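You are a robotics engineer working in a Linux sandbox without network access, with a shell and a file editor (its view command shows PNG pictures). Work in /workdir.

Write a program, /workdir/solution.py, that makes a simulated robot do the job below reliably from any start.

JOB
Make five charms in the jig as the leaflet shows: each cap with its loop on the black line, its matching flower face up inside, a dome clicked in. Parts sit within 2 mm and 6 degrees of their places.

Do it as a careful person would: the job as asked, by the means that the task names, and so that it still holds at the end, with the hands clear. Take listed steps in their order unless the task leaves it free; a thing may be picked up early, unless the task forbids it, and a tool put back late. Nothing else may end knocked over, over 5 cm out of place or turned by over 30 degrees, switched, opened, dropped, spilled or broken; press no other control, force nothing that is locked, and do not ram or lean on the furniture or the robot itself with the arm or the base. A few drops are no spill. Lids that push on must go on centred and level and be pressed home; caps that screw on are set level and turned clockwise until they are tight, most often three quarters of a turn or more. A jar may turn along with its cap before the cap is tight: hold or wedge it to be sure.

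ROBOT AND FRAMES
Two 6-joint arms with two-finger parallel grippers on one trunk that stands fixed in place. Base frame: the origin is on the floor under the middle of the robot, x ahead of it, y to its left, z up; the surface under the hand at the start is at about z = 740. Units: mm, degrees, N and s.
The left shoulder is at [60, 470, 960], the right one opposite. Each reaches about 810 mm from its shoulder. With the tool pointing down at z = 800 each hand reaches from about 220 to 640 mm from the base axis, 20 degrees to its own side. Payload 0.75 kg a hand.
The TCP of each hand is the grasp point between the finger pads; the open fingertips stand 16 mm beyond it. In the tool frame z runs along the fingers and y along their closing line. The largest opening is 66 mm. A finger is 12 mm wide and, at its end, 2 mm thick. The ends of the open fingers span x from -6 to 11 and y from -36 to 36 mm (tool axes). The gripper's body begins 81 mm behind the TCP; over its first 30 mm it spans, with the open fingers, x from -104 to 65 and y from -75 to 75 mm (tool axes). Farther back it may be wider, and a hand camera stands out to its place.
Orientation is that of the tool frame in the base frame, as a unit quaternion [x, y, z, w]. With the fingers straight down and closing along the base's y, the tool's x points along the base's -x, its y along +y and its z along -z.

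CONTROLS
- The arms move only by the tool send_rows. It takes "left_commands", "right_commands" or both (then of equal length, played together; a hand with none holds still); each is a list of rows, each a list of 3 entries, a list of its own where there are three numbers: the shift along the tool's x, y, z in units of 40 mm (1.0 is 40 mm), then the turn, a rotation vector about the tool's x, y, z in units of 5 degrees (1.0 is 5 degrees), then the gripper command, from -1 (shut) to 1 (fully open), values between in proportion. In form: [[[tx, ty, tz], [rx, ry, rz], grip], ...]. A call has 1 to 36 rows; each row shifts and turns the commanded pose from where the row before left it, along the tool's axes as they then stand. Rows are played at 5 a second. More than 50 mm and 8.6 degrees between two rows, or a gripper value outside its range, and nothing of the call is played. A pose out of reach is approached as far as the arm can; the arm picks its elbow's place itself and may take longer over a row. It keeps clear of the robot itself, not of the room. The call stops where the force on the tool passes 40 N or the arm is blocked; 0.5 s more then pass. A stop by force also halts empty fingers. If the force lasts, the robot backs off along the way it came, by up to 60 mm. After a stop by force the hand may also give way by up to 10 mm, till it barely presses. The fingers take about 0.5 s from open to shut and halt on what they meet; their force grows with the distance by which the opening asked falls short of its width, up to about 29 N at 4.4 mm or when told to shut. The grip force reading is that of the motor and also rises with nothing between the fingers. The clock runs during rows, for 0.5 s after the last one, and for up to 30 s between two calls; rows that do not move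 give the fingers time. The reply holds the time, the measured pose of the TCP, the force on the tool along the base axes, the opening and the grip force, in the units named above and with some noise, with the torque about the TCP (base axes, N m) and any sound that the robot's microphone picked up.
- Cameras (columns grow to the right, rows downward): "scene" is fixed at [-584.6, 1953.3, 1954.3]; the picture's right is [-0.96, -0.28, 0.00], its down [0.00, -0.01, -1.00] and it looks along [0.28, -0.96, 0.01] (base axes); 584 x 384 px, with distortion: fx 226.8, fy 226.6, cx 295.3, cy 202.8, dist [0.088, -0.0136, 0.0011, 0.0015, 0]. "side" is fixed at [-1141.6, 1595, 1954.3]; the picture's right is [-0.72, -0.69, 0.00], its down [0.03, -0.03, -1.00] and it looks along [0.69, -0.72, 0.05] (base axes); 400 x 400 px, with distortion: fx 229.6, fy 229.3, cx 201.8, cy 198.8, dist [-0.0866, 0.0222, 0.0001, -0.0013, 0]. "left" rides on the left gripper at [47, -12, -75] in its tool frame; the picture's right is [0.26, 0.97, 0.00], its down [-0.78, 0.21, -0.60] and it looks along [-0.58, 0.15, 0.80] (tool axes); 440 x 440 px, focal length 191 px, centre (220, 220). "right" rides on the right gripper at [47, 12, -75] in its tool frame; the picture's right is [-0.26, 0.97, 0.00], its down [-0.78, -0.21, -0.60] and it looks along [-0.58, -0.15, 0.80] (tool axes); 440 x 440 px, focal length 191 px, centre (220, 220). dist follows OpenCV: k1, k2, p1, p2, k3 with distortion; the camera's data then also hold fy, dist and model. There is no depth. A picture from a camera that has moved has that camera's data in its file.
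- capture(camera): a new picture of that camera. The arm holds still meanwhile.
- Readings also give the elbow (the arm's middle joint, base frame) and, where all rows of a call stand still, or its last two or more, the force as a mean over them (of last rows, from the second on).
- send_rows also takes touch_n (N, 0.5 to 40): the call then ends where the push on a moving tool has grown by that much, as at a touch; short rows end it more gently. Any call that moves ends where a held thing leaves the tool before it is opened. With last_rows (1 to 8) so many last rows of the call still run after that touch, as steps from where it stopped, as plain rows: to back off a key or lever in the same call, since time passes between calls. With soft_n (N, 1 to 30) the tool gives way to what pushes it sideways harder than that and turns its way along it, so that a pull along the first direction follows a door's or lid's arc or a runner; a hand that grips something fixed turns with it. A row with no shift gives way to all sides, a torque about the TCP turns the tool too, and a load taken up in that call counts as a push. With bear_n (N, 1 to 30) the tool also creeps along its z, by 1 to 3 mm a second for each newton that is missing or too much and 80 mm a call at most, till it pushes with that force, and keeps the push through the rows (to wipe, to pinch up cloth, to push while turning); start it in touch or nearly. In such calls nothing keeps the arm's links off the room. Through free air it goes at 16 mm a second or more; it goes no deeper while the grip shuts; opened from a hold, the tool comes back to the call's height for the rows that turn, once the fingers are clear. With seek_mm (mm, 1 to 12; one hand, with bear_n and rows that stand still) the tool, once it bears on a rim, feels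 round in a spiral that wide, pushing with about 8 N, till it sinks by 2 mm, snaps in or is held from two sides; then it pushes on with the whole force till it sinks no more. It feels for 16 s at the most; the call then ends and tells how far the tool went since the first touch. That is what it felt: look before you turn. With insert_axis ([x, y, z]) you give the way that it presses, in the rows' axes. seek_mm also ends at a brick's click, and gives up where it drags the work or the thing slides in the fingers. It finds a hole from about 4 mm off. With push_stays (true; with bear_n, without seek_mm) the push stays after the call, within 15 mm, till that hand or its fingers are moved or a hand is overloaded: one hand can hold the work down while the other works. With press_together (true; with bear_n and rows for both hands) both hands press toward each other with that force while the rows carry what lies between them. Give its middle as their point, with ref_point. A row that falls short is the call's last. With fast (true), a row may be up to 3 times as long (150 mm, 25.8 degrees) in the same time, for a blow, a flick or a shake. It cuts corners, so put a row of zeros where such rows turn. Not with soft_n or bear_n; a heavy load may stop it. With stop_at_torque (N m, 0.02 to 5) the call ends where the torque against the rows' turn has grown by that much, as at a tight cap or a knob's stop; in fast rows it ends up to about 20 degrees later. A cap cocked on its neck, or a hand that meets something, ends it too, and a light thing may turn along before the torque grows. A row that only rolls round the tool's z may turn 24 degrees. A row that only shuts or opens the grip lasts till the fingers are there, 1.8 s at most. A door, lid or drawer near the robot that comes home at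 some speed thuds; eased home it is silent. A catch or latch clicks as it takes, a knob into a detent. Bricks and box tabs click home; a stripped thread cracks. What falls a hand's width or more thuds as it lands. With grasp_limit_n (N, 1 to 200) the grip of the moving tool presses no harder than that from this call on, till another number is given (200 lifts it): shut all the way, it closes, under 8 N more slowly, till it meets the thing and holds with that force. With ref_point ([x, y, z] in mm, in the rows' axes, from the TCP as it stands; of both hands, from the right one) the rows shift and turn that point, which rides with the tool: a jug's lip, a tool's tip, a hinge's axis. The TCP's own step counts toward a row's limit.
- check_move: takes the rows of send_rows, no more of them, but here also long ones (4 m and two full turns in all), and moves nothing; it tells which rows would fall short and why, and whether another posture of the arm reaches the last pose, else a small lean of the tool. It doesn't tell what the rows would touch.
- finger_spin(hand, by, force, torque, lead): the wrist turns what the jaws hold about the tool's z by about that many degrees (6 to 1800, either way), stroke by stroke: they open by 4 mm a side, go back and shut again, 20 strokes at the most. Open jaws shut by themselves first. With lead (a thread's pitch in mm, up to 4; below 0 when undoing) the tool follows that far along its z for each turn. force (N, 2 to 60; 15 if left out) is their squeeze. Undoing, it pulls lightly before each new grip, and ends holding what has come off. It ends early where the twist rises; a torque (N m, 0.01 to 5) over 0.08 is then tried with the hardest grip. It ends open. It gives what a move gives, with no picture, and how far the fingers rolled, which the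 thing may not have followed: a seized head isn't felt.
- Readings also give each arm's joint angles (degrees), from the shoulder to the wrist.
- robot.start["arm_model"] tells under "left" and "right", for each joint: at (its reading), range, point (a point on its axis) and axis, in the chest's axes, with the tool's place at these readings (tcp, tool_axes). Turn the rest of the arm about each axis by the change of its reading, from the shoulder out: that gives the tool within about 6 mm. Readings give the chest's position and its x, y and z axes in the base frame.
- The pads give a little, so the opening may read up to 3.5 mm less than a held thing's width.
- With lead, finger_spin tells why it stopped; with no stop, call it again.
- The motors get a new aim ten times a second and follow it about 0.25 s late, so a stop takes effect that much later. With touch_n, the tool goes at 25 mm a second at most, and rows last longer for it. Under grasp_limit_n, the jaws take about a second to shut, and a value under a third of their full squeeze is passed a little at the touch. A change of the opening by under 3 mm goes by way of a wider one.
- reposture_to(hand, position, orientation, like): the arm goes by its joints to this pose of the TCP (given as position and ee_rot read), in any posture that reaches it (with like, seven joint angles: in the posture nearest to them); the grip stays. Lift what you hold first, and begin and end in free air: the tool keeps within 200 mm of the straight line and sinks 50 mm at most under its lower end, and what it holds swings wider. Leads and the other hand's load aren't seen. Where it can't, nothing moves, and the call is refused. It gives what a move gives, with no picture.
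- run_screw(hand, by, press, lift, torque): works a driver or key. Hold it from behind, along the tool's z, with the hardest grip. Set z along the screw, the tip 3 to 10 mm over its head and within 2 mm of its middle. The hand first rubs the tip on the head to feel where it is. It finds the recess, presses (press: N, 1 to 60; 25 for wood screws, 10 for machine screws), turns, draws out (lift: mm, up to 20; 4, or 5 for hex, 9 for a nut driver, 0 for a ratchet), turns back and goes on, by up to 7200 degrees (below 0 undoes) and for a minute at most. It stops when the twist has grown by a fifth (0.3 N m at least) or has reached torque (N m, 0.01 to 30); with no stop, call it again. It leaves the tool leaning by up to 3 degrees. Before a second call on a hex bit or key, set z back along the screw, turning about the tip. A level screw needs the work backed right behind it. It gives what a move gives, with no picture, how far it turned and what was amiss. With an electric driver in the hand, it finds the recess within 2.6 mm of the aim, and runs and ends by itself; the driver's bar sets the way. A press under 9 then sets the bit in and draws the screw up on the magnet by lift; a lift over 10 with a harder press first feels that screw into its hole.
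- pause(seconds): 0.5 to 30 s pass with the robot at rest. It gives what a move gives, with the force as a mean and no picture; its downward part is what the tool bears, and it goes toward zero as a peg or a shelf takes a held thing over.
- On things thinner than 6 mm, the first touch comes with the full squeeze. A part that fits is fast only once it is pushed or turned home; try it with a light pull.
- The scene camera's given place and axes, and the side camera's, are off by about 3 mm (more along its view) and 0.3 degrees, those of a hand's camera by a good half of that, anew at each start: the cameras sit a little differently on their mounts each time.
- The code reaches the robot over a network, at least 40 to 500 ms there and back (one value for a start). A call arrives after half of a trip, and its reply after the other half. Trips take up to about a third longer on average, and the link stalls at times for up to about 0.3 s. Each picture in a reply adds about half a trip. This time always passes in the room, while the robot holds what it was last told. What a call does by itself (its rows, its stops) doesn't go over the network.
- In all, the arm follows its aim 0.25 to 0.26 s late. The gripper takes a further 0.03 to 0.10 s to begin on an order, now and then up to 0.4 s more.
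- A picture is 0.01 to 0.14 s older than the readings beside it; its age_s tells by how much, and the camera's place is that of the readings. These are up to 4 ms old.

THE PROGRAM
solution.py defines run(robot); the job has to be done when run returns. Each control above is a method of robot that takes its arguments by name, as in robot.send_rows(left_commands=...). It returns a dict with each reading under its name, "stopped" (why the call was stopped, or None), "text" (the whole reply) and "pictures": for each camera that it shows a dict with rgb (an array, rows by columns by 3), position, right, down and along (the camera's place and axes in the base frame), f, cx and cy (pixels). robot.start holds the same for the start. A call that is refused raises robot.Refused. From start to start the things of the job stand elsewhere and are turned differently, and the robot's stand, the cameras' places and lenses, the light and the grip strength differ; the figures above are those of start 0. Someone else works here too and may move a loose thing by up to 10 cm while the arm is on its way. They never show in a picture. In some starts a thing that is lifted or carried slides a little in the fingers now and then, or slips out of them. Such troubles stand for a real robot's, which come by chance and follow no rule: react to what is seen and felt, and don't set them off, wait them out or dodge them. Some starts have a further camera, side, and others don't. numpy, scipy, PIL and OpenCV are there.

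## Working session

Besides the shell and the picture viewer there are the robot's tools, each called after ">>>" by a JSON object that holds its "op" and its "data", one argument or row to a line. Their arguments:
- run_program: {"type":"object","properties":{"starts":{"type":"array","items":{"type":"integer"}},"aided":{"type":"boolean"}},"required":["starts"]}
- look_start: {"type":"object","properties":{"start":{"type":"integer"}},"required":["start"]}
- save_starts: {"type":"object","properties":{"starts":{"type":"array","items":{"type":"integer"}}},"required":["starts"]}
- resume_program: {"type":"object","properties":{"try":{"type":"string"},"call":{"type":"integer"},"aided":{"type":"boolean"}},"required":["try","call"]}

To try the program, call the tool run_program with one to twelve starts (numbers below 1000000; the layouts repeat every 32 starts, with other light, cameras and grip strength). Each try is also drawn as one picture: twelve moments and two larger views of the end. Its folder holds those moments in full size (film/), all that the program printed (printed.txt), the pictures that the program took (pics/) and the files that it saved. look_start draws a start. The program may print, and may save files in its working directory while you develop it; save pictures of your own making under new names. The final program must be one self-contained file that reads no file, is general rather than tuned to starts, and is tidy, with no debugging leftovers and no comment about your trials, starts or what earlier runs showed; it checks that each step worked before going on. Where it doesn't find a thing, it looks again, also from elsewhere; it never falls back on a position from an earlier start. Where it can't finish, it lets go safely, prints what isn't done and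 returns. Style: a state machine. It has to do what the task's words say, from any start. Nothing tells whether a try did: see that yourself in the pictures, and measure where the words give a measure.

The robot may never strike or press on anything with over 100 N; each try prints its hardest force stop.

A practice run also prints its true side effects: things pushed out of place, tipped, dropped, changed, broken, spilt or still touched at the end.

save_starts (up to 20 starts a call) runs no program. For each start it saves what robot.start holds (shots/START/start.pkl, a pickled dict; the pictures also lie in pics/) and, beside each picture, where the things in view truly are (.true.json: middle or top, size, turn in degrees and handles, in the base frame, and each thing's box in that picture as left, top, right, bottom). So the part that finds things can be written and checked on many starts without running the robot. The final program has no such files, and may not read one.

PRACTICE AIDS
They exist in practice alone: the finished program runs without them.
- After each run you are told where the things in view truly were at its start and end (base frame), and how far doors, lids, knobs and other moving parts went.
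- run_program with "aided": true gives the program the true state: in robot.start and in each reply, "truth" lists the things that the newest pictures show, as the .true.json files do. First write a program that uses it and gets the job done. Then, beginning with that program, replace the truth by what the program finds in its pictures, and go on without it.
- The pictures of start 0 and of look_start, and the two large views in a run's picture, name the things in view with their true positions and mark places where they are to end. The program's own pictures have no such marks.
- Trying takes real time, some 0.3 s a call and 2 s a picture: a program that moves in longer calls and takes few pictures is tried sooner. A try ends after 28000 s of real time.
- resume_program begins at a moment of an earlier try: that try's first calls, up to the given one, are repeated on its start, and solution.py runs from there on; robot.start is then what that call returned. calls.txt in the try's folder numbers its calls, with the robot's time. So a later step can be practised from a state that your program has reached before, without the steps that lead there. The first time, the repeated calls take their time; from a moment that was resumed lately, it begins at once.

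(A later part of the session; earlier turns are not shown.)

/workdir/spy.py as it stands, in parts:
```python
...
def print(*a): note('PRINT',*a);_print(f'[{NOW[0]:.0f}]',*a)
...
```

View /tmp/z1.png

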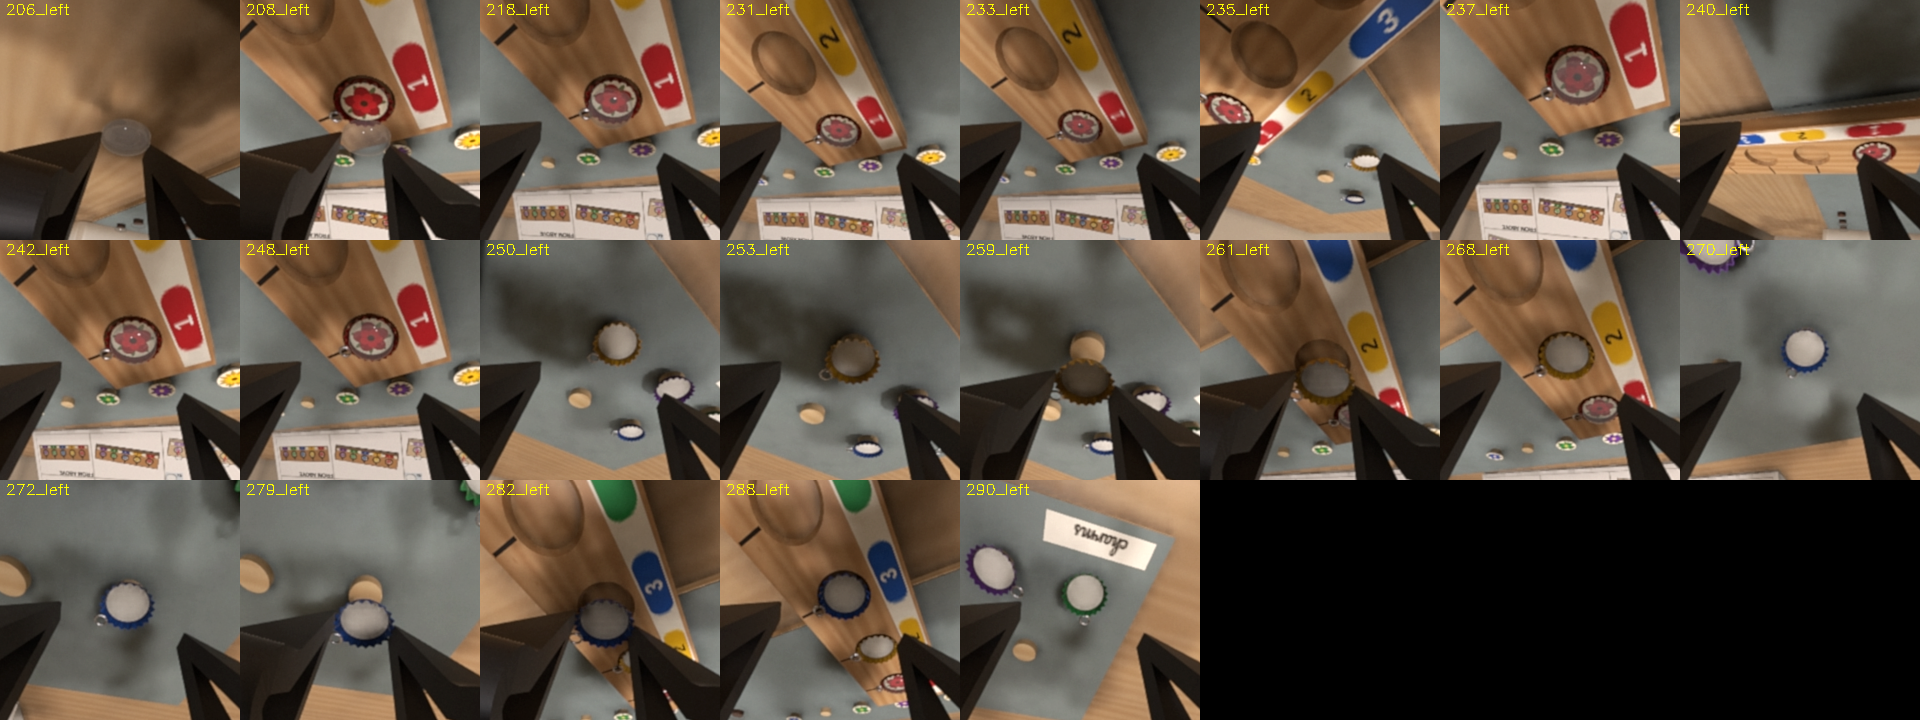

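View /tmp/z2.png

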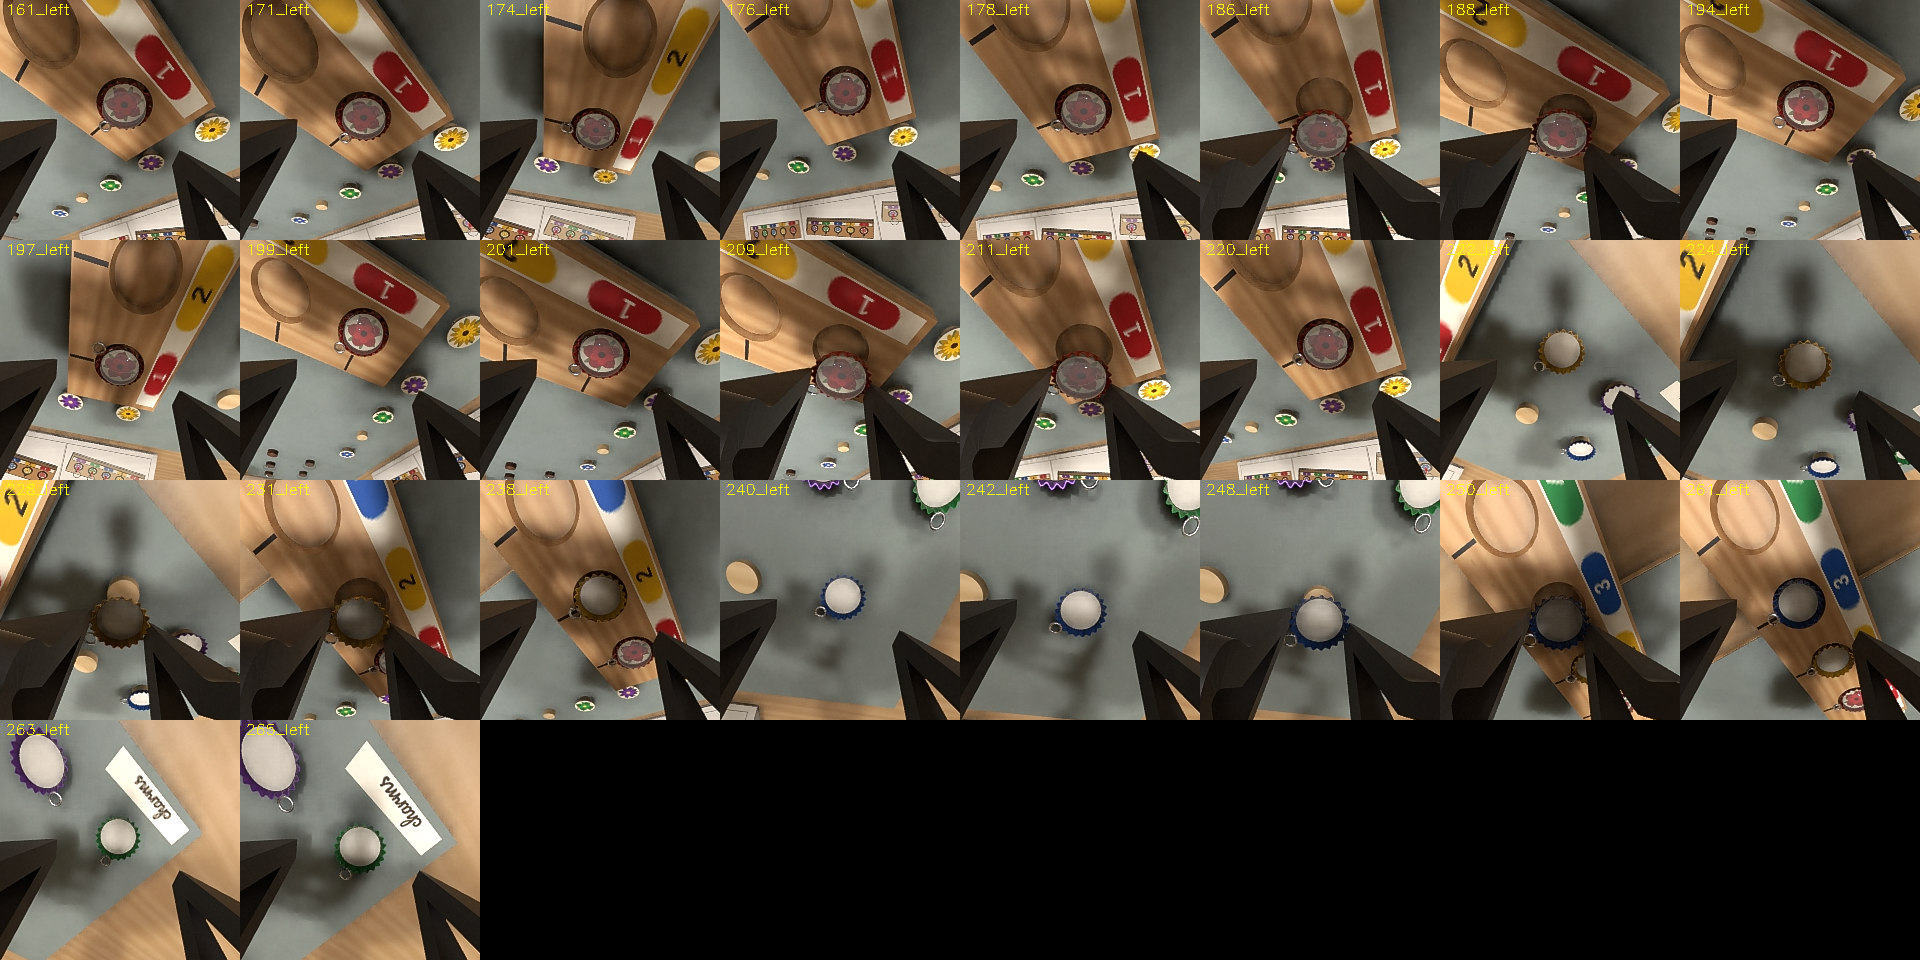

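```bash
cd /workdir; for r in 016 019 020 024 025 027 029; do echo "== $r: $(ls -d runs/${r}_* | wc -l) tries"; grep -H "left the tool\|slipped" runs/${r}_*/printed.txt | cut -c1-110; grep -H "Not done" runs/${r}_*/printed.txt | cut -c1-170; done; cat src/d_arm.py | sed -n 60,183p
```

```text
== 016: 12 tries
== 019: 12 tries
runs/019_start11/printed.txt:[330] blue cap, carry: the right arm was stopped in row 12 (right hand): the held
runs/019_start21/printed.txt:[386] purple cap, set_down: the left arm was stopped in row 17 (left hand): the h
runs/019_start5/printed.txt:[962] green flower, carry: the right arm was stopped in row 14 (right hand): the h
runs/019_start0/printed.txt:[2244] Not done: the cap of the yellow charm.
runs/019_start0/printed.txt:[2244] Not done: the cap of the blue charm.
runs/019_start0/printed.txt:[2244] Not done: the cap of the green charm.
runs/019_start0/printed.txt:[2244] Not done: the flower of the yellow charm.
runs/019_start0/printed.txt:[2244] Not done: the flower of the blue charm.
runs/019_start0/printed.txt:[2244] Not done: the dome of the yellow charm.
runs/019_start0/printed.txt:[2244] Not done: the dome of the blue charm.
runs/019_start11/printed.txt:[942] Not done: the cap of the blue charm.
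runs/019_start12/printed.txt:[1940] Not done: the flower of the green charm.
runs/019_start12/printed.txt:[1940] Not done: the flower of the purple charm.
runs/019_start12/printed.txt:[1940] Not done: the dome of the green charm.
runs/019_start12/printed.txt:[1940] Not done: the dome of the purple charm.
runs/019_start15/printed.txt:[2168] Not done: the flower of the yellow charm.
runs/019_start15/printed.txt:[2168] Not done: the flower of the purple charm.
runs/019_start15/printed.txt:[2168] Not done: the dome of the yellow charm.
runs/019_start15/printed.txt:[2168] Not done: the dome of the purple charm.
runs/019_start18/printed.txt:[2034] Not done: the flower of the green charm.
runs/019_start18/printed.txt:[2034] Not done: the flower of the purple charm.
runs/019_start18/printed.txt:[2034] Not done: the dome of the green charm.
runs/019_start18/printed.txt:[2034] Not done: the dome of the purple charm.
runs/019_start21/printed.txt:[743] Not done: the cap of the yellow charm.
runs/019_start21/printed.txt:[743] Not done: the cap of the green charm.
runs/019_start21/printed.txt:[743] Not done: the flower of the yellow charm.
runs/019_start21/printed.txt:[743] Not done: the dome of the yellow charm.
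runs/019_start24/printed.txt:[1307] Not done: the cap of the yellow charm.
runs/019_start29/printed.txt:[1108] Not done: the cap of the purple charm.
runs/019_start3/printed.txt:[1216] Not done: the cap of the purple charm.
runs/019_start5/printed.txt:[1163] Not done: the flower of the purple charm.
runs/019_start5/printed.txt:[1163] Not done: the dome of the purple charm.
runs/019_start7/printed.txt:[1607] Not done: the cap of the blue charm.
runs/019_start7/printed.txt:[1607] Not done: the cap of the purple charm.
runs/019_start7/printed.txt:[1607] Not done: the flower of the blue charm.
runs/019_start7/printed.txt:[1607] Not done: the dome of the blue charm.
runs/019_start8/printed.txt:[1947] Not done: the cap of the yellow charm.
runs/019_start8/printed.txt:[1947] Not done: the cap of the green charm.
runs/019_start8/printed.txt:[1947] Not done: the cap of the purple charm.
== 020: 12 tries
runs/020_start108/printed.txt:[176] Red flower: the right arm was stopped in row 16 (right hand): the held thi
runs/020_start108/printed.txt:[644] Yellow dome: the right arm was stopped in row 4 (right hand): the held thi
runs/020_start112/printed.txt:[380] Blue cap: the right arm was stopped in row 8 (right hand): the held thing 
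runs/020_start112/printed.txt:[556] Yellow flower: the left arm was stopped in row 11 (left hand): the held th
runs/020_start120/printed.txt:[291] Blue cap: the left arm was stopped in row 4 (left hand): the held thing le
runs/020_start127/printed.txt:[498] Purple cap: the left arm was stopped in row 10 (left hand): the held thing
runs/020_start96/printed.txt:[442] Purple flower: the left arm was stopped in row 7 (left hand): the held thin
runs/020_start98/printed.txt:[700] Purple flower: the left arm was stopped in row 18 (left hand): the held thi
runs/020_start103/printed.txt:[1332] Not done: the dome of the yellow charm.
runs/020_start108/printed.txt:[1146] Not done: the dome of the purple charm.
runs/020_start114/printed.txt:[1296] Not done: the cap of the green charm; the flower of the green charm; the dome of the green charm; the dome of the purple charm.
runs/020_start120/printed.txt:[886] Not done: the dome of the green charm; the dome of the purple charm.
runs/020_start123/printed.txt:[962] Not done: the dome of the purple charm.
runs/020_start127/printed.txt:[997] Not done: the dome of the purple charm.
runs/020_start96/printed.txt:[1085] Not done: the flower of the purple charm; the dome of the purple charm.
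== 024: 12 tries
runs/024_start194/printed.txt:[339] Blue cap: the left arm was stopped in row 15 (left hand): the held thing l
runs/024_start206/printed.txt:[1110] Not done: the dome of the purple charm.
== 025: 12 tries
runs/025_start229/printed.txt:[669] Purple flower: the right arm was stopped in row 13 (right hand): the held 
runs/025_start236/printed.txt:[428] Purple cap: the left arm was stopped in row 12 (left hand): the held thing
== 027: 12 tries
== 029: 12 tries
runs/029_start20000/printed.txt:Green cap: the left arm was stopped in row 12 (left hand): the held thing left
runs/029_start21025/printed.txt:Blue cap: the left arm was stopped in row 3 (left hand): the held thing left t
runs/029_start21025/printed.txt:Green cap: the left arm was stopped in row 11 (left hand): the held thing left
runs/029_start22050/printed.txt:Purple flower: the left arm was stopped in row 4 (left hand): the held thing l
    def reposture(self, tool):
        """Goes to a pose in free air by the joints. Unlike rows, this also fixes what the commanded pose is."""
        aim = self.joints(tool) + self._lags()
        asked = tool_at(self.side, aim)
        self._read(self.robot.reposture_to(hand=self.side, position=asked[:3, 3].tolist(),
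                                           orientation=to_quaternion(asked).tolist(), like=np.insert(aim, 2, 0).tolist()))
        self.aim = aim

    def play(self, aims, **options):
        """Sends these joint aims as rows."""
        rows = []
        for aim in aims:
            aim = np.r_[aim[:2], max(aim[2], 22.0), aim[3:]]
            step = difference(tool_at(self.side, self.aim), tool_at(self.side, aim))
            for parts in range(int(max(norm(step[:3]) / 42, norm(step[3:]) / 7.5)) + 1, 0, -1):
                following = self.aim + (aim - self.aim) / parts
                step = difference(tool_at(self.side, self.aim), tool_at(self.side, following))
                rows.append([(step[:3] / 40).tolist(), (step[3:] / 5).tolist(), 2 * self.grip / FULL_OPENING - 1])
                self.aim = following
        for first in range(0, len(rows), 36):
            reply = self.robot.send_rows(**{self.side + "_commands": rows[first:first + 36]}, **options)
            self._read(reply)
            if reply["stopped"]:
                self.aim = self.q + (0 if "now the measured" in reply["text"] + reply["stopped"] else self._lags())
                raise Setback(f"the {self.side} arm was {reply['stopped']}")

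    def set_grip(self, opening, **options):
        self.grip = float(np.clip(opening, 0.0, FULL_OPENING))
        self.play([self.aim], **options)

    def _lags(self, way=0):
        """The lags of joints that turn that way (1 or -1) or rest (0)."""
        return (self.lag[1] + self.lag[-1] + way * (self.lag[1] - self.lag[-1])) / 2

    def _arrive(self, aims, target, way, rate):
        """Plays aims that lead to the joint angles target, and learns from how far the joints miss them."""
        self.play(aims + [aims[-1], target + self._lags()])
        for w in (1, -1):
            share, fresh = np.abs(way) * np.where(way == w, 1.0, 0.4), 1 / (1 + self.lessons[w])
            self.lag[w] = self.lag[w] + share * np.maximum(rate, fresh) * np.clip(target - self.q, -0.45 - fresh, 0.45 + fresh)
            self.lessons[w] += way == w

    def _line(self, start, goal, step, swing):
        """Poses from start to goal: the tip goes straight, and the hand turns the way its wrist allows."""
        ends = []
        for tool in (start, goal):
            ahead = bearing(wrist_of(self.side, tool))
            heading = ahead + wrap(heading_of(tool) - ahead)
            ends.append((tip_of(tool), heading, about_z(-heading) @ tool[:3, :3]))
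        (p0, h0, r0), (p1, h1, r1) = ends
        tipping = turn_vector(r0.T @ r1)
        count = int(np.ceil(max(norm(p1 - p0) / step, np.hypot(h1 - h0, norm(tipping)) / swing))) + 1
        for s in np.arange(1, count + 1) / count:
            s = 0.5 * s + 0.5 * s * s * (3 - 2 * s)
            tool = tool_with_tip(about_z(h0 + s * (h1 - h0)) @ r0 @ turn(s * tipping), p0 + s * (p1 - p0))
            yield within_reach(self.side, tool, WRIST_REACH + 3)

    def move(self, *goals, step=30.0, swing=6.0):
        """Goes through the goals on straight lines, by at most about step mm and swing degrees a row."""
        aims, start, anchor, way = [], self.tool, self.q.copy(), np.zeros(6)
        for goal in goals:
            for tool in self._line(start, goal, step, swing):
                q = self.joints(tool)
                going = np.abs(q - anchor) > 0.08
                way, anchor = np.where(going, np.sign(q - anchor), way), np.where(going, q, anchor)
                aims.append(q + self._lags(way))
            start = goal
        self._arrive(aims, q, way, 0.3)

    def travel(self, goal, level):
        """Goes to the goal with the tip no lower than level on the way, unless the goal is right beside it."""
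        if flat_distance(self.tip, tip_of(goal)) < 15 and norm(difference(self.tool, goal)[3:]) < 15:
            self.move(goal, step=15.0)
        else:
            self.move(*(above(t, level - tip_of(t)[2]) for t in (self.tool, goal) if tip_of(t)[2] < level - 1), goal)

    def _slopes(self, point):
        """How a point that rides with the tool moves with each joint, in mm per degree."""
        return np.array([carry(self.calibration.tool(self.side, self.q + 0.01 * e), point) - carry(self.tool, point)
                         for e in np.eye(6)]).T / 0.01

    def pushes(self, point, direction, forces):
        """Presses ever harder, yielding after each force. The aims are those that load the soft joints
        as such a force at point does, so that the point doesn't wander sideways."""
        slopes, start = self._slopes(point), carry(self.tool, point)
        per_newton = direction @ slopes * np.degrees(1) ** 2 / 1000 / self.STIFFNESS
        aim = self.q + self._lags(np.clip(per_newton / 0.05, -1, 1))
        for force in forces:
            moved = carry(self.tool, point) - start
            aside = moved - (moved @ direction) * direction
            aim[:3] -= 0.7 * np.linalg.solve(slopes[:, :3], aside)
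            self.play([aim + force * per_newton] * 2)
            yield (carry(self.tool, point) - start) @ direction

    def _nudge(self, goal, point, tolerance):
        """The joint steps that best take out a small error. Each joint that moves adds scatter, so few do."""
        def error(q):
            tool = self.calibration.tool(self.side, q)
            return np.r_[(carry(goal, point) - carry(tool, point)) / tolerance, turn_vector(goal @ inverse(tool))[:2] / 1.3]
        now = error(self.q)
        slope = np.array([(now - error(self.q + 0.05 * e)) / 0.05 for e in np.eye(6)[:5]]).T
        options = []
        for joints in (list(c) for n in (1, 2, 3, 4, 5) for c in itertools.combinations(range(5), n)):
            steps = np.zeros(6)
            steps[joints] = np.linalg.solve(slope[:, joints].T @ slope[:, joints] + 0.3 * np.eye(len(joints)), slope[:, joints].T @ now)
            cost = norm(now - slope @ steps[:5]) ** 2 + 0.5 * norm(slope[:, joints] * self.SCATTER[joints]) ** 2
            options.append((cost, steps))
        return min(options, key=lambda option: option[0])[1]

    def settle(self, goal, tolerance, point=TIP, spin=1.5, tries=8):
        """Corrects till point, which rides with the tool, is within tolerance (flat, upright) of its goal.

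        A correction can make things worse, so the tolerance widens with each.
        """
        for attempt in range(tries + 1):
            error, twist = carry(goal, point) - carry(self.tool, point), difference(self.tool, goal)[3:]
            flat, upright = np.array(tolerance) * (1 + 0.6 * attempt / tries)
            placed = np.hypot(*error[:2]) < flat and abs(error[2]) < upright and norm(twist[:2]) < 2.5
            if placed and abs(twist[2]) < spin or attempt == tries:
                return placed and abs(twist[2]) < spin
            steps = np.zeros(6) if placed else self._nudge(goal, point, np.array(tolerance)[[0, 0, 1]])
            left = difference(self.calibration.tool(self.side, self.q + steps), goal)[5]
            steps[5] = MIRROR[self.side] * left * (abs(left) > 0.6 * spin)
            self._arrive([self.q + steps + self._lags(np.sign(steps))], self.q + steps, np.sign(steps), 0.4)
```

```bash
cd /workdir; md5sum solution.py; python -c "print([s%32 for s in (40019,41012,42005,43030,44024,45017,46010,47003,48031,49027,50012,51006)])"
```

```text
e4cd457a82abb41e290b59acc7b5198d  solution.py
[19, 20, 21, 22, 24, 25, 26, 27, 31, 3, 28, 30]
```

>>> {"op": "run_program", "data": {
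  "starts": [40019,41012,42005,43030,44024,45017,46010,47003,48031,49027,50012,51006]
}}

```text
start 40019: the program ran to its end; ended at 744 s after 468 calls; force stops 0; side effects: none; picture: runs/030_start40019/film.png
truly, at the start (base frame, mm): charm jig middle [422.0, -12.0, 760.0], turned 117.0 degrees; red charm cap middle [538.0, 182.0, 760.0], turned -55.0 degrees; red flower disc middle [580.0, -85.0, 758.0], turned 90.0 degrees; yellow charm cap middle [468.0, 164.0, 760.0], turned -110.0 degrees; yellow flower disc middle [580.0, 95.0, 758.0], turned 160.0 degrees; blue charm cap middle [537.0, 247.0, 760.0], turned -140.0 degrees; blue flower disc middle [580.0, -145.0, 758.0], turned -130.0 degrees; green flower disc middle [580.0, -25.0, 758.0], turned -60.0 degrees; purple charm cap middle [467.0, 230.0, 760.0], turned -30.0 degrees; purple flower disc middle [580.0, 35.0, 758.0], turned 10.0 degrees; glass dome middle [465.0, -215.0, 761.0], turned 90.0 degrees; glass dome middle [465.0, -277.0, 761.0], turned 90.0 degrees; charms project board middle [540.0, -25.0, 748.0], turned -90.0 degrees; teal t-shirt middle [559.0, -528.0, 776.0], its own corners (two of the hem, then the upper outer ends) [[555.0, -449.0, 745.0], [563.0, -521.0, 745.0], [461.0, -577.0, 745.0], [636.0, -473.0, 745.0]], the middle of its top edge [536.0, -612.0, 749.0], 20% lying open; shirt basket middle [550.0, -525.0, 765.0], turned -180.0 degrees
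truly, at the end (base frame, mm): charm jig middle [422.0, -12.0, 760.0], turned 117.0 degrees; red charm cap middle [464.0, -107.0, 770.0], turned 117.0 degrees; red flower disc middle [468.0, -105.0, 769.0], turned 72.0 degrees; yellow charm cap middle [440.0, -61.0, 770.0], turned 118.0 degrees; yellow flower disc middle [444.0, -59.0, 769.0], turned 144.0 degrees; blue charm cap middle [417.0, -15.0, 770.0], turned 117.0 degrees; blue flower disc middle [420.0, -13.0, 769.0], turned -119.0 degrees; green charm cap middle [393.0, 32.0, 770.0], turned 118.0 degrees; green flower disc middle [397.0, 34.0, 769.0], turned -17.0 degrees; purple charm cap middle [370.0, 78.0, 770.0], turned 119.0 degrees; purple flower disc middle [372.0, 80.0, 769.0], turned -98.0 degrees; glass dome middle [467.0, -105.0, 775.0], turned 87.0 degrees; glass dome middle [443.0, -60.0, 775.0], turned 105.0 degrees; glass dome middle [373.0, 80.0, 775.0], turned -93.0 degrees; glass dome middle [420.0, -13.0, 775.0], turned 102.0 degrees; glass dome middle [396.0, 34.0, 775.0], turned 149.0 degrees
All five charms are made.

start 41012: the program ran to its end; ended at 920 s after 524 calls; force stops 0; side effects: none; picture: runs/030_start41012/film.png
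truly, at the start (base frame, mm): charm jig middle [427.0, -45.0, 760.0], turned 91.0 degrees; red charm cap middle [538.0, 182.0, 760.0], turned -55.0 degrees; red flower disc middle [580.0, -85.0, 758.0], turned 90.0 degrees; yellow charm cap middle [468.0, 164.0, 760.0], turned -110.0 degrees; yellow flower disc middle [580.0, 95.0, 758.0], turned 160.0 degrees; blue charm cap middle [537.0, 247.0, 760.0], turned -140.0 degrees; blue flower disc middle [580.0, -145.0, 758.0], turned -130.0 degrees; green flower disc middle [580.0, -25.0, 758.0], turned -60.0 degrees; purple charm cap middle [467.0, 230.0, 760.0], turned -30.0 degrees; purple flower disc middle [580.0, 35.0, 758.0], turned 10.0 degrees; charms project board middle [540.0, -25.0, 748.0], turned -90.0 degrees
truly, at the end (base frame, mm): charm jig middle [427.0, -45.0, 760.0], turned 91.0 degrees; red charm cap middle [423.0, -150.0, 770.0], turned 91.0 degrees; red flower disc middle [426.0, -150.0, 769.0], turned 56.0 degrees; blue charm cap middle [421.0, -45.0, 770.0], turned 91.0 degrees; blue flower disc middle [424.0, -45.0, 769.0], turned -130.0 degrees; green charm cap middle [421.0, 6.0, 770.0], turned 90.0 degrees; green flower disc middle [424.0, 7.0, 769.0], turned -25.0 degrees; purple charm cap middle [420.0, 59.0, 770.0], turned 91.0 degrees; purple flower disc middle [423.0, 59.0, 769.0], turned 41.0 degrees; glass dome middle [426.0, -150.0, 775.0], turned 91.0 degrees; glass dome middle [423.0, 59.0, 775.0], turned -105.0 degrees; glass dome middle [424.0, 6.0, 775.0], turned 120.0 degrees; charms project board middle [540.0, -25.0, 748.0], turned -90.0 degrees; teal t-shirt middle [559.0, -528.0, 776.0], its own corners (two of the hem, then the upper outer ends) [[555.0, -449.0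, 745.0], [563.0, -521.0, 745.0], [461.0, -577.0, 745.0], [636.0, -473.0, 745.0]], the middle of its top edge [536.0, -612.0, 749.0], 20% lying open; shirt basket middle [550.0, -525.0, 765.0], turned -180.0 degrees; charm leaflet middle [810.0, -4.0, 873.0], turned -93.0 degrees
Blue cap: the left arm was stopped in row 5 (left hand): the held thing left the tool; the commanded pose is now the measured one.
Blue cap: it isn't in its pocket.
All five charms are made.

start 42005: the program ran to its end; ended at 836 s after 460 calls; force stops 0; side effects: none; picture: runs/030_start42005/film.png
truly, at the start (base frame, mm): charm jig middle [372.0, -16.0, 757.0], turned -52.0 degrees; red charm cap middle [538.0, 182.0, 760.0], turned -55.0 degrees; yellow charm cap middle [468.0, 164.0, 760.0], turned -110.0 degrees; yellow flower disc middle [580.0, 95.0, 758.0], turned 160.0 degrees; blue charm cap middle [537.0, 247.0, 760.0], turned -140.0 degrees; blue flower disc middle [580.0, -145.0, 758.0], turned -130.0 degrees; green flower disc middle [580.0, -25.0, 758.0], turned -60.0 degrees; purple charm cap middle [467.0, 230.0, 760.0], turned -30.0 degrees; purple flower disc middle [580.0, 35.0, 758.0], turned 10.0 degrees; glass dome middle [465.0, -215.0, 761.0], turned 90.0 degrees; charms project board middle [540.0, -25.0, 748.0], turned -90.0 degrees
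truly, at the end (base frame, mm): charm jig middle [372.0, -16.0, 757.0], turned -52.0 degrees; red charm cap middle [311.0, 69.0, 764.0], turned -50.0 degrees; red flower disc middle [308.0, 67.0, 763.0], turned 173.0 degrees; yellow charm cap middle [343.0, 27.0, 766.0], turned -53.0 degrees; yellow flower disc middle [340.0, 26.0, 765.0], turned 92.0 degrees; blue charm cap middle [375.0, -13.0, 767.0], turned -51.0 degrees; blue flower disc middle [372.0, -16.0, 767.0], turned -107.0 degrees; green charm cap middle [407.0, -54.0, 769.0], turned -53.0 degrees; green flower disc middle [404.0, -56.0, 769.0], turned 28.0 degrees; purple charm cap middle [439.0, -95.0, 771.0], turned -51.0 degrees; purple flower disc middle [436.0, -98.0, 770.0], turned -7.0 degrees; glass dome middle [404.0, -56.0, 774.0], turned 97.0 degrees; glass dome middle [308.0, 67.0, 768.0], turned -9.0 degrees; glass dome middle [436.0, -97.0, 776.0], turned 100.0 degrees; glass dome middle [340.0, 25.0, 770.0], turned 171.0 degrees; glass dome middle [372.0, -15.0, 772.0], turned 83.0 degrees
All five charms are made.

start 43030: the program ran to its end; ended at 831 s after 459 calls; force stops 0; side effects: none; picture: runs/030_start43030/film.png
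truly, at the start (base frame, mm): charm jig middle [377.0, -38.0, 757.0], turned -71.0 degrees; red charm cap middle [538.0, 182.0, 760.0], turned -55.0 degrees; red flower disc middle [580.0, -85.0, 758.0], turned 90.0 degrees; yellow charm cap middle [468.0, 164.0, 760.0], turned -110.0 degrees; yellow flower disc middle [580.0, 95.0, 758.0], turned 160.0 degrees; blue charm cap middle [537.0, 247.0, 760.0], turned -140.0 degrees; blue flower disc middle [580.0, -145.0, 758.0], turned -130.0 degrees; green charm cap middle [468.0, 290.0, 760.0], turned -75.0 degrees; green flower disc middle [580.0, -25.0, 758.0], turned -60.0 degrees; purple charm cap middle [467.0, 230.0, 760.0], turned -30.0 degrees; purple flower disc middle [580.0, 35.0, 758.0], turned 10.0 degrees; charms project board middle [540.0, -25.0, 748.0], turned -90.0 degrees
truly, at the end (base frame, mm): charm jig middle [377.0, -38.0, 757.0], turned -71.0 degrees; red charm cap middle [348.0, 63.0, 765.0], turned -71.0 degrees; red flower disc middle [344.0, 62.0, 764.0], turned 148.0 degrees; yellow charm cap middle [365.0, 14.0, 766.0], turned -72.0 degrees; yellow flower disc middle [362.0, 13.0, 765.0], turned 103.0 degrees; blue charm cap middle [381.0, -36.0, 767.0], turned -71.0 degrees; blue flower disc middle [378.0, -38.0, 766.0], turned -112.0 degrees; green charm cap middle [398.0, -85.0, 768.0], turned -70.0 degrees; green flower disc middle [394.0, -87.0, 768.0], turned 34.0 degrees; purple charm cap middle [414.0, -135.0, 770.0], turned -71.0 degrees; purple flower disc middle [411.0, -136.0, 769.0], turned -32.0 degrees; glass dome middle [345.0, 62.0, 769.0], turned 109.0 degrees; glass dome middle [378.0, -37.0, 772.0], turned 93.0 degrees; glass dome middle [411.0, -136.0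, 774.0], turned 94.0 degrees; glass dome middle [361.0, 13.0, 770.0], turned 143.0 degrees; glass dome middle [394.0, -87.0, 773.0], turned 94.0 degrees
All five charms are made.

start 44024: the program ran to its end; ended at 889 s after 473 calls; force stops 0; side effects: none; picture: runs/030_start44024/film.png
truly, at the start (base frame, mm): charm jig middle [441.0, -68.0, 758.0], turned 155.0 degrees; blue flower disc middle [630.0, -195.0, 758.0], turned -130.0 degrees; charms project board middle [590.0, -75.0, 748.0], turned -90.0 degrees; teal t-shirt middle [609.0, -578.0, 776.0], its own corners (two of the hem, then the upper outer ends) [[605.0, -499.0, 745.0], [613.0, -571.0, 745.0], [511.0, -627.0, 745.0], [686.0, -523.0, 745.0]], the middle of its top edge [586.0, -662.0, 749.0], 20% lying open; shirt basket middle [600.0, -575.0, 765.0], turned -180.0 degrees
truly, at the end (base frame, mm): charm jig middle [441.0, -68.0, 758.0], turned 155.0 degrees; red charm cap middle [532.0, -118.0, 773.0], turned 155.0 degrees; red flower disc middle [533.0, -115.0, 773.0], turned 124.0 degrees; yellow charm cap middle [485.0, -96.0, 771.0], turned 155.0 degrees; yellow flower disc middle [486.0, -92.0, 770.0], turned 150.0 degrees; blue charm cap middle [438.0, -73.0, 768.0], turned 154.0 degrees; blue flower disc middle [439.0, -70.0, 768.0], turned -81.0 degrees; green charm cap middle [391.0, -51.0, 766.0], turned 154.0 degrees; green flower disc middle [392.0, -48.0, 765.0], turned 35.0 degrees; purple charm cap middle [344.0, -28.0, 763.0], turned 155.0 degrees; purple flower disc middle [345.0, -26.0, 763.0], turned 105.0 degrees; glass dome middle [486.0, -93.0, 776.0], turned 94.0 degrees; glass dome middle [439.0, -70.0, 773.0], turned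 94.0 degrees; glass dome middle [392.0, -48.0, 771.0], turned 95.0 degrees; glass dome middle [533.0, -115.0, 778.0], turned 94.0 degrees; glass dome middle [345.0, -25.0, 768.0], turned 94.0 degrees
Red dome: a cap or a flower lies where it seemed to be.
Purple flower: the fingers don't get round it.
All five charms are made.

start 45017: the program ran to its end; ended at 806 s after 494 calls; force stops 0; side effects: none; picture: runs/030_start45017/film.png
truly, at the start (base frame, mm): charm jig middle [370.0, -109.0, 756.0], turned -100.0 degrees; red charm cap middle [538.0, 182.0, 760.0], turned -55.0 degrees; red flower disc middle [580.0, -85.0, 758.0], turned 90.0 degrees; yellow charm cap middle [468.0, 164.0, 760.0], turned -110.0 degrees; yellow flower disc middle [580.0, 95.0, 758.0], turned 160.0 degrees; blue charm cap middle [537.0, 247.0, 760.0], turned -140.0 degrees; blue flower disc middle [580.0, -145.0, 758.0], turned -130.0 degrees; green charm cap middle [468.0, 290.0, 760.0], turned -75.0 degrees; green flower disc middle [580.0, -25.0, 758.0], turned -60.0 degrees; purple charm cap middle [467.0, 230.0, 760.0], turned -30.0 degrees; purple flower disc middle [580.0, 35.0, 758.0], turned 10.0 degrees; charms project board middle [540.0, -25.0, 748.0], turned -90.0 degrees
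truly, at the end (base frame, mm): charm jig middle [370.0, -109.0, 756.0], turned -100.0 degrees; red charm cap middle [392.0, -8.0, 768.0], turned -101.0 degrees; red flower disc middle [389.0, -7.0, 767.0], turned 141.0 degrees; yellow charm cap middle [383.0, -59.0, 767.0], turned -101.0 degrees; yellow flower disc middle [380.0, -58.0, 766.0], turned 103.0 degrees; blue charm cap middle [374.0, -110.0, 766.0], turned -100.0 degrees; blue flower disc middle [371.0, -109.0, 765.0], turned -137.0 degrees; green charm cap middle [365.0, -162.0, 765.0], turned -100.0 degrees; green flower disc middle [362.0, -161.0, 765.0], turned 82.0 degrees; purple charm cap middle [356.0, -213.0, 765.0], turned -100.0 degrees; purple flower disc middle [353.0, -213.0, 764.0], turned 121.0 degrees; glass dome middle [389.0, -8.0, 772.0], turned 109.0 degrees; glass dome middle [371.0, -110.0, 771.0], turned 99.0 degrees; glass dome middle [361.0, -161.0, 770.0], turned 95.0 degrees; glass dome middle [380.0, -59.0, 771.0], turned 95.0 degrees; glass dome middle [352.0, -212.0, 769.0], turned 94.0 degrees
Blue cap: its loop is 5 degrees off the line.
All five charms are made.

start 46010: the program ran to its end; ended at 1046 s after 600 calls; force stops 0; side effects: none; picture: runs/030_start46010/film.png
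truly, at the start (base frame, mm): charm jig middle [450.0, -127.0, 759.0], turned -13.0 degrees; red charm cap middle [588.0, 132.0, 760.0], turned -55.0 degrees; yellow charm cap middle [518.0, 114.0, 760.0], turned -110.0 degrees; yellow flower disc middle [630.0, 45.0, 758.0], turned 160.0 degrees; blue charm cap middle [587.0, 197.0, 760.0], turned -140.0 degrees; green charm cap middle [518.0, 240.0, 760.0], turned -75.0 degrees; purple charm cap middle [517.0, 180.0, 760.0], turned -30.0 degrees; purple flower disc middle [630.0, -15.0, 758.0], turned 10.0 degrees; glass dome middle [515.0, -265.0, 761.0], turned 90.0 degrees; glass dome middle [515.0, -327.0, 761.0], turned 90.0 degrees; glass dome middle [515.0, -389.0, 761.0], turned 90.0 degrees; glass dome middle [585.0, -350.0, 761.0], turned 90.0 degrees; teal t-shirt middle [609.0, -578.0, 776.0], its own corners (two of the hem, then the upper outer ends) [[605.0, -499.0, 745.0], [613.0, -571.0, 745.0], [511.0, -627.0, 745.0], [686.0, -523.0, 745.0]], the middle of its top edge [586.0, -662.0, 749.0], 20% lying open; shirt basket middle [600.0, -575.0, 765.0], turned -180.0 degrees; charms project board middle [590.0, -75.0, 748.0], turned -90.0 degrees
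truly, at the end (base frame, mm): charm jig middle [450.0, -127.0, 759.0], turned -13.0 degrees; red charm cap middle [349.0, -99.0, 763.0], turned -13.0 degrees; red flower disc middle [349.0, -102.0, 763.0], turned -117.0 degrees; yellow charm cap middle [400.0, -111.0, 766.0], turned -12.0 degrees; yellow flower disc middle [399.0, -114.0, 766.0], turned 120.0 degrees; blue charm cap middle [450.0, -122.0, 769.0], turned -13.0 degrees; blue flower disc middle [449.0, -126.0, 768.0], turned -159.0 degrees; green charm cap middle [501.0, -133.0, 772.0], turned -13.0 degrees; green flower disc middle [500.0, -136.0, 771.0], turned -134.0 degrees; purple charm cap middle [551.0, -145.0, 775.0], turned -12.0 degrees; purple flower disc middle [550.0, -148.0, 774.0], turned -48.0 degrees; glass dome middle [348.0, -102.0, 768.0], turned 91.0 degrees; glass dome middle [399.0, -114.0, 771.0], turned 93.0 degrees; glass dome middle [500.0, -137.0, 776.0], turned 92.0 degrees; glass dome middle [449.0, -125.0, 774.0], turned 92.0 degrees; glass dome middle [550.0, -148.0, 779.0], turned 104.0 degrees
Green cap: it isn't where it was seen.
Purple cap: its loop is 8 degrees off the line.
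All five charms are made.

start 47003: the program ran to its end; ended at 943 s after 503 calls; force stops 0; side effects: none; picture: runs/030_start47003/film.png
truly, at the start (base frame, mm): charm jig middle [418.0, -115.0, 756.0], turned -98.0 degrees; red charm cap middle [588.0, 132.0, 760.0], turned -55.0 degrees; red flower disc middle [630.0, -135.0, 758.0], turned 90.0 degrees; yellow charm cap middle [518.0, 114.0, 760.0], turned -110.0 degrees; yellow flower disc middle [630.0, 45.0, 758.0], turned 160.0 degrees; blue charm cap middle [587.0, 197.0, 760.0], turned -140.0 degrees; blue flower disc middle [630.0, -195.0, 758.0], turned -130.0 degrees; green flower disc middle [630.0, -75.0, 758.0], turned -60.0 degrees; purple charm cap middle [517.0, 180.0, 760.0], turned -30.0 degrees; purple flower disc middle [630.0, -15.0, 758.0], turned 10.0 degrees; charms project board middle [590.0, -75.0, 748.0], turned -90.0 degrees
truly, at the end (base frame, mm): charm jig middle [417.0, -115.0, 756.0], turned -98.0 degrees; red charm cap middle [436.0, -13.0, 766.0], turned -97.0 degrees; red flower disc middle [432.0, -12.0, 765.0], turned 136.0 degrees; yellow charm cap middle [428.0, -64.0, 766.0], turned -99.0 degrees; yellow flower disc middle [425.0, -64.0, 765.0], turned 94.0 degrees; blue charm cap middle [421.0, -115.0, 766.0], turned -98.0 degrees; blue flower disc middle [417.0, -115.0, 765.0], turned -19.0 degrees; green charm cap middle [413.0, -167.0, 766.0], turned -98.0 degrees; green flower disc middle [409.0, -166.0, 765.0], turned 74.0 degrees; purple charm cap middle [406.0, -219.0, 766.0], turned -99.0 degrees; purple flower disc middle [402.0, -218.0, 765.0], turned 122.0 degrees; glass dome middle [432.0, -12.0, 770.0], turned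 97.0 degrees; glass dome middle [424.0, -64.0, 770.0], turned 97.0 degrees; glass dome middle [409.0, -166.0, 770.0], turned 97.0 degrees; glass dome middle [417.0, -115.0, 770.0], turned 96.0 degrees; glass dome middle [402.0, -218.0, 770.0], turned 95.0 degrees
All five charms are made.

start 48031: the program ran to its end; ended at 833 s after 492 calls; force stops 0; side effects: none; picture: runs/030_start48031/film.png
truly, at the start (base frame, mm): charm jig middle [429.0, -91.0, 757.0], turned 66.0 degrees; red charm cap middle [588.0, 132.0, 760.0], turned -55.0 degrees; red flower disc middle [630.0, -135.0, 758.0], turned 90.0 degrees; yellow charm cap middle [518.0, 114.0, 760.0], turned -110.0 degrees; yellow flower disc middle [630.0, 45.0, 758.0], turned 160.0 degrees; blue charm cap middle [587.0, 197.0, 760.0], turned -140.0 degrees; blue flower disc middle [630.0, -195.0, 758.0], turned -130.0 degrees; green charm cap middle [518.0, 240.0, 760.0], turned -75.0 degrees; green flower disc middle [630.0, -75.0, 758.0], turned -60.0 degrees; purple charm cap middle [517.0, 180.0, 760.0], turned -30.0 degrees; purple flower disc middle [630.0, -15.0, 758.0], turned 10.0 degrees; charms project board middle [590.0, -75.0, 748.0], turned -90.0 degrees
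truly, at the end (base frame, mm): charm jig middle [429.0, -91.0, 757.0], turned 66.0 degrees; red charm cap middle [381.0, -184.0, 764.0], turned 67.0 degrees; red flower disc middle [384.0, -185.0, 763.0], turned -146.0 degrees; yellow charm cap middle [402.0, -137.0, 765.0], turned 68.0 degrees; yellow flower disc middle [406.0, -138.0, 765.0], turned 106.0 degrees; blue charm cap middle [423.0, -89.0, 767.0], turned 66.0 degrees; blue flower disc middle [426.0, -90.0, 766.0], turned -63.0 degrees; green charm cap middle [444.0, -41.0, 768.0], turned 66.0 degrees; green flower disc middle [447.0, -43.0, 768.0], turned 6.0 degrees; purple charm cap middle [465.0, 6.0, 770.0], turned 67.0 degrees; purple flower disc middle [469.0, 5.0, 769.0], turned 59.0 degrees; glass dome middle [384.0, -186.0, 769.0], turned 96.0 degrees; glass dome middle [405.0, -138.0, 770.0], turned 98.0 degrees; glass dome middle [426.0, -91.0, 772.0], turned 98.0 degrees; glass dome middle [468.0, 5.0, 775.0], turned 96.0 degrees; glass dome middle [447.0, -43.0, 773.0], turned 112.0 degrees
All five charms are made.

start 49027: the program ran to its end; ended at 1727 s after 906 calls; force stops 0; side effects: none; picture: runs/030_start49027/film.png
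truly, at the start (base frame, mm): charm jig middle [404.0, -129.0, 759.0], turned 50.0 degrees; red charm cap middle [538.0, 82.0, 760.0], turned -55.0 degrees; yellow charm cap middle [468.0, 64.0, 760.0], turned -110.0 degrees; yellow flower disc middle [580.0, -5.0, 758.0], turned 160.0 degrees; blue charm cap middle [537.0, 147.0, 760.0], turned -140.0 degrees; blue flower disc middle [580.0, -245.0, 758.0], turned -130.0 degrees; green charm cap middle [468.0, 190.0, 760.0], turned -75.0 degrees; purple charm cap middle [467.0, 130.0, 760.0], turned -30.0 degrees; purple flower disc middle [580.0, -65.0, 758.0], turned 10.0 degrees; glass dome middle [465.0, -315.0, 761.0], turned 90.0 degrees; glass dome middle [465.0, -377.0, 761.0], turned 90.0 degrees; charms project board middle [540.0, -125.0, 748.0], turned -90.0 degrees; teal t-shirt middle [559.0, -628.0, 776.0], its own corners (two of the hem, then the upper outer ends) [[555.0, -549.0, 745.0], [563.0, -621.0, 745.0], [461.0, -677.0, 745.0], [636.0, -573.0, 745.0]], the middle of its top edge [536.0, -712.0, 749.0], 20% lying open; shirt basket middle [550.0, -625.0, 765.0], turned -180.0 degrees; charm leaflet middle [808.0, -179.0, 873.0], turned -85.0 degrees
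truly, at the end (base frame, mm): charm jig middle [404.0, -129.0, 759.0], turned 50.0 degrees; red charm cap middle [332.0, -206.0, 764.0], turned 50.0 degrees; red flower disc middle [333.0, -217.0, 768.0], turned -88.0 degrees; yellow charm cap middle [365.0, -166.0, 766.0], turned 51.0 degrees; yellow flower disc middle [368.0, -168.0, 766.0], turned -66.0 degrees; blue charm cap middle [398.0, -126.0, 769.0], turned 51.0 degrees; blue flower disc middle [401.0, -128.0, 768.0], turned -123.0 degrees; green charm cap middle [431.0, -86.0, 771.0], turned 50.0 degrees; green flower disc middle [434.0, -89.0, 770.0], turned -67.0 degrees; purple charm cap middle [464.0, -46.0, 773.0], turned 50.0 degrees; purple flower disc middle [466.0, -48.0, 773.0], turned 11.0 degrees; glass dome middle [368.0, -168.0, 771.0], turned 86.0 degrees; glass dome middle [434.0, -88.0, 776.0], turned 96.0 degrees; glass dome middle [467.0, -48.0, 778.0], turned 155.0 degrees; glass dome middle [401.0, -128.0, 773.0], turned 97.0 degrees; charms project board middle [540.0, -125.0, 748.0], turned -90.0 degrees
Red flower: the right arm was stopped in row 16 (right hand): the held thing left the tool; the commanded pose is now the measured one.
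Red flower: it isn't to be seen.
Red flower: it isn't to be seen.
Red flower: it isn't to be seen.
Red flower: it isn't to be seen.
Red flower: it isn't to be seen.
Red flower: it isn't to be seen.
Red flower: it isn't to be seen.
Red flower: it isn't to be seen.
Green cap: the left arm was stopped in row 19 (left hand): the held thing left the tool; the commanded pose is now the measured one.
Yellow cap: its loop is 8 degrees off the line.
Not done: the flower of the red charm; the dome of the red charm.

start 50012: the program ran to its end; ended at 771 s after 444 calls; force stops 0; side effects: none; picture: runs/030_start50012/film.png
truly, at the start (base frame, mm): charm jig middle [409.0, -14.0, 759.0], turned 125.0 degrees; red charm cap middle [538.0, 182.0, 760.0], turned -55.0 degrees; yellow charm cap middle [468.0, 164.0, 760.0], turned -110.0 degrees; yellow flower disc middle [580.0, 95.0, 758.0], turned 160.0 degrees; blue charm cap middle [537.0, 248.0, 760.0], turned -140.0 degrees; blue flower disc middle [580.0, -145.0, 758.0], turned -130.0 degrees; green charm cap middle [468.0, 290.0, 760.0], turned -75.0 degrees; green flower disc middle [580.0, -25.0, 758.0], turned -60.0 degrees; purple charm cap middle [467.0, 230.0, 760.0], turned -30.0 degrees; purple flower disc middle [580.0, 35.0, 758.0], turned 10.0 degrees; glass dome middle [465.0, -215.0, 761.0], turned 90.0 degrees; glass dome middle [465.0, -277.0, 761.0], turned 90.0 degrees; glass dome middle [465.0, -339.0, 761.0], turned 90.0 degrees; charms project board middle [540.0, -25.0, 748.0], turned -90.0 degrees; teal t-shirt middle [560.0, -528.0, 776.0], its own corners (two of the hem, then the upper outer ends) [[555.0, -449.0, 745.0], [563.0, -521.0, 745.0], [461.0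, -577.0, 745.0], [636.0, -473.0, 745.0]], the middle of its top edge [536.0, -612.0, 749.0], 20% lying open; shirt basket middle [550.0, -524.0, 765.0], turned -180.0 degrees
truly, at the end (base frame, mm): charm jig middle [409.0, -14.0, 759.0], turned 125.0 degrees; red charm cap middle [462.0, -103.0, 773.0], turned 125.0 degrees; red flower disc middle [465.0, -101.0, 773.0], turned 81.0 degrees; yellow charm cap middle [432.0, -60.0, 771.0], turned 125.0 degrees; yellow flower disc middle [435.0, -58.0, 771.0], turned 136.0 degrees; blue charm cap middle [403.0, -17.0, 769.0], turned 125.0 degrees; blue flower disc middle [406.0, -15.0, 768.0], turned -110.0 degrees; green charm cap middle [374.0, 26.0, 766.0], turned 126.0 degrees; green flower disc middle [376.0, 28.0, 766.0], turned 6.0 degrees; purple charm cap middle [344.0, 69.0, 764.0], turned 125.0 degrees; purple flower disc middle [347.0, 72.0, 764.0], turned -104.0 degrees; glass dome middle [464.0, -101.0, 778.0], turned 96.0 degrees; glass dome middle [405.0, -15.0, 774.0], turned 97.0 degrees; glass dome middle [376.0, 28.0, 771.0], turned 126.0 degrees; glass dome middle [435.0, -58.0, 776.0], turned 96.0 degrees; glass dome middle [347.0, 71.0, 769.0], turned 156.0 degrees
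All five charms are made.

start 51006: the program ran to its end; ended at 872 s after 496 calls; force stops 0; side effects: none; picture: runs/030_start51006/film.png
truly, at the start (base frame, mm): charm jig middle [473.0, -17.0, 760.0], turned 103.0 degrees; red charm cap middle [538.0, 182.0, 760.0], turned -55.0 degrees; red flower disc middle [580.0, -85.0, 758.0], turned 90.0 degrees; yellow charm cap middle [468.0, 164.0, 760.0], turned -110.0 degrees; yellow flower disc middle [580.0, 95.0, 758.0], turned 160.0 degrees; blue charm cap middle [537.0, 247.0, 760.0], turned -140.0 degrees; blue flower disc middle [580.0, -145.0, 758.0], turned -130.0 degrees; green charm cap middle [468.0, 290.0, 760.0], turned -75.0 degrees; green flower disc middle [580.0, -25.0, 758.0], turned -60.0 degrees; purple charm cap middle [467.0, 230.0, 760.0], turned -30.0 degrees; purple flower disc middle [580.0, 35.0, 758.0], turned 10.0 degrees; charms project board middle [540.0, -25.0, 748.0], turned -90.0 degrees; charm leaflet middle [783.0, -48.0, 873.0], turned -93.0 degrees
truly, at the end (base frame, mm): charm jig middle [473.0, -17.0, 760.0], turned 103.0 degrees; red charm cap middle [490.0, -120.0, 770.0], turned 102.0 degrees; red flower disc middle [494.0, -119.0, 769.0], turned 72.0 degrees; yellow charm cap middle [479.0, -69.0, 770.0], turned 103.0 degrees; yellow flower disc middle [482.0, -68.0, 769.0], turned 121.0 degrees; blue charm cap middle [468.0, -18.0, 770.0], turned 102.0 degrees; blue flower disc middle [472.0, -18.0, 769.0], turned -118.0 degrees; green charm cap middle [456.0, 32.0, 770.0], turned 103.0 degrees; green flower disc middle [460.0, 33.0, 769.0], turned -29.0 degrees; purple charm cap middle [444.0, 84.0, 770.0], turned 103.0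 degrees; purple flower disc middle [448.0, 84.0, 769.0], turned -20.0 degrees; glass dome middle [494.0, -119.0, 775.0], turned 87.0 degrees; glass dome middle [471.0, -18.0, 775.0], turned 72.0 degrees; glass dome middle [447.0, 84.0, 775.0], turned 176.0 degrees; glass dome middle [482.0, -68.0, 775.0], turned 87.0 degrees; glass dome middle [460.0, 33.0, 775.0], turned 27.0 degrees
All five charms are made.
```

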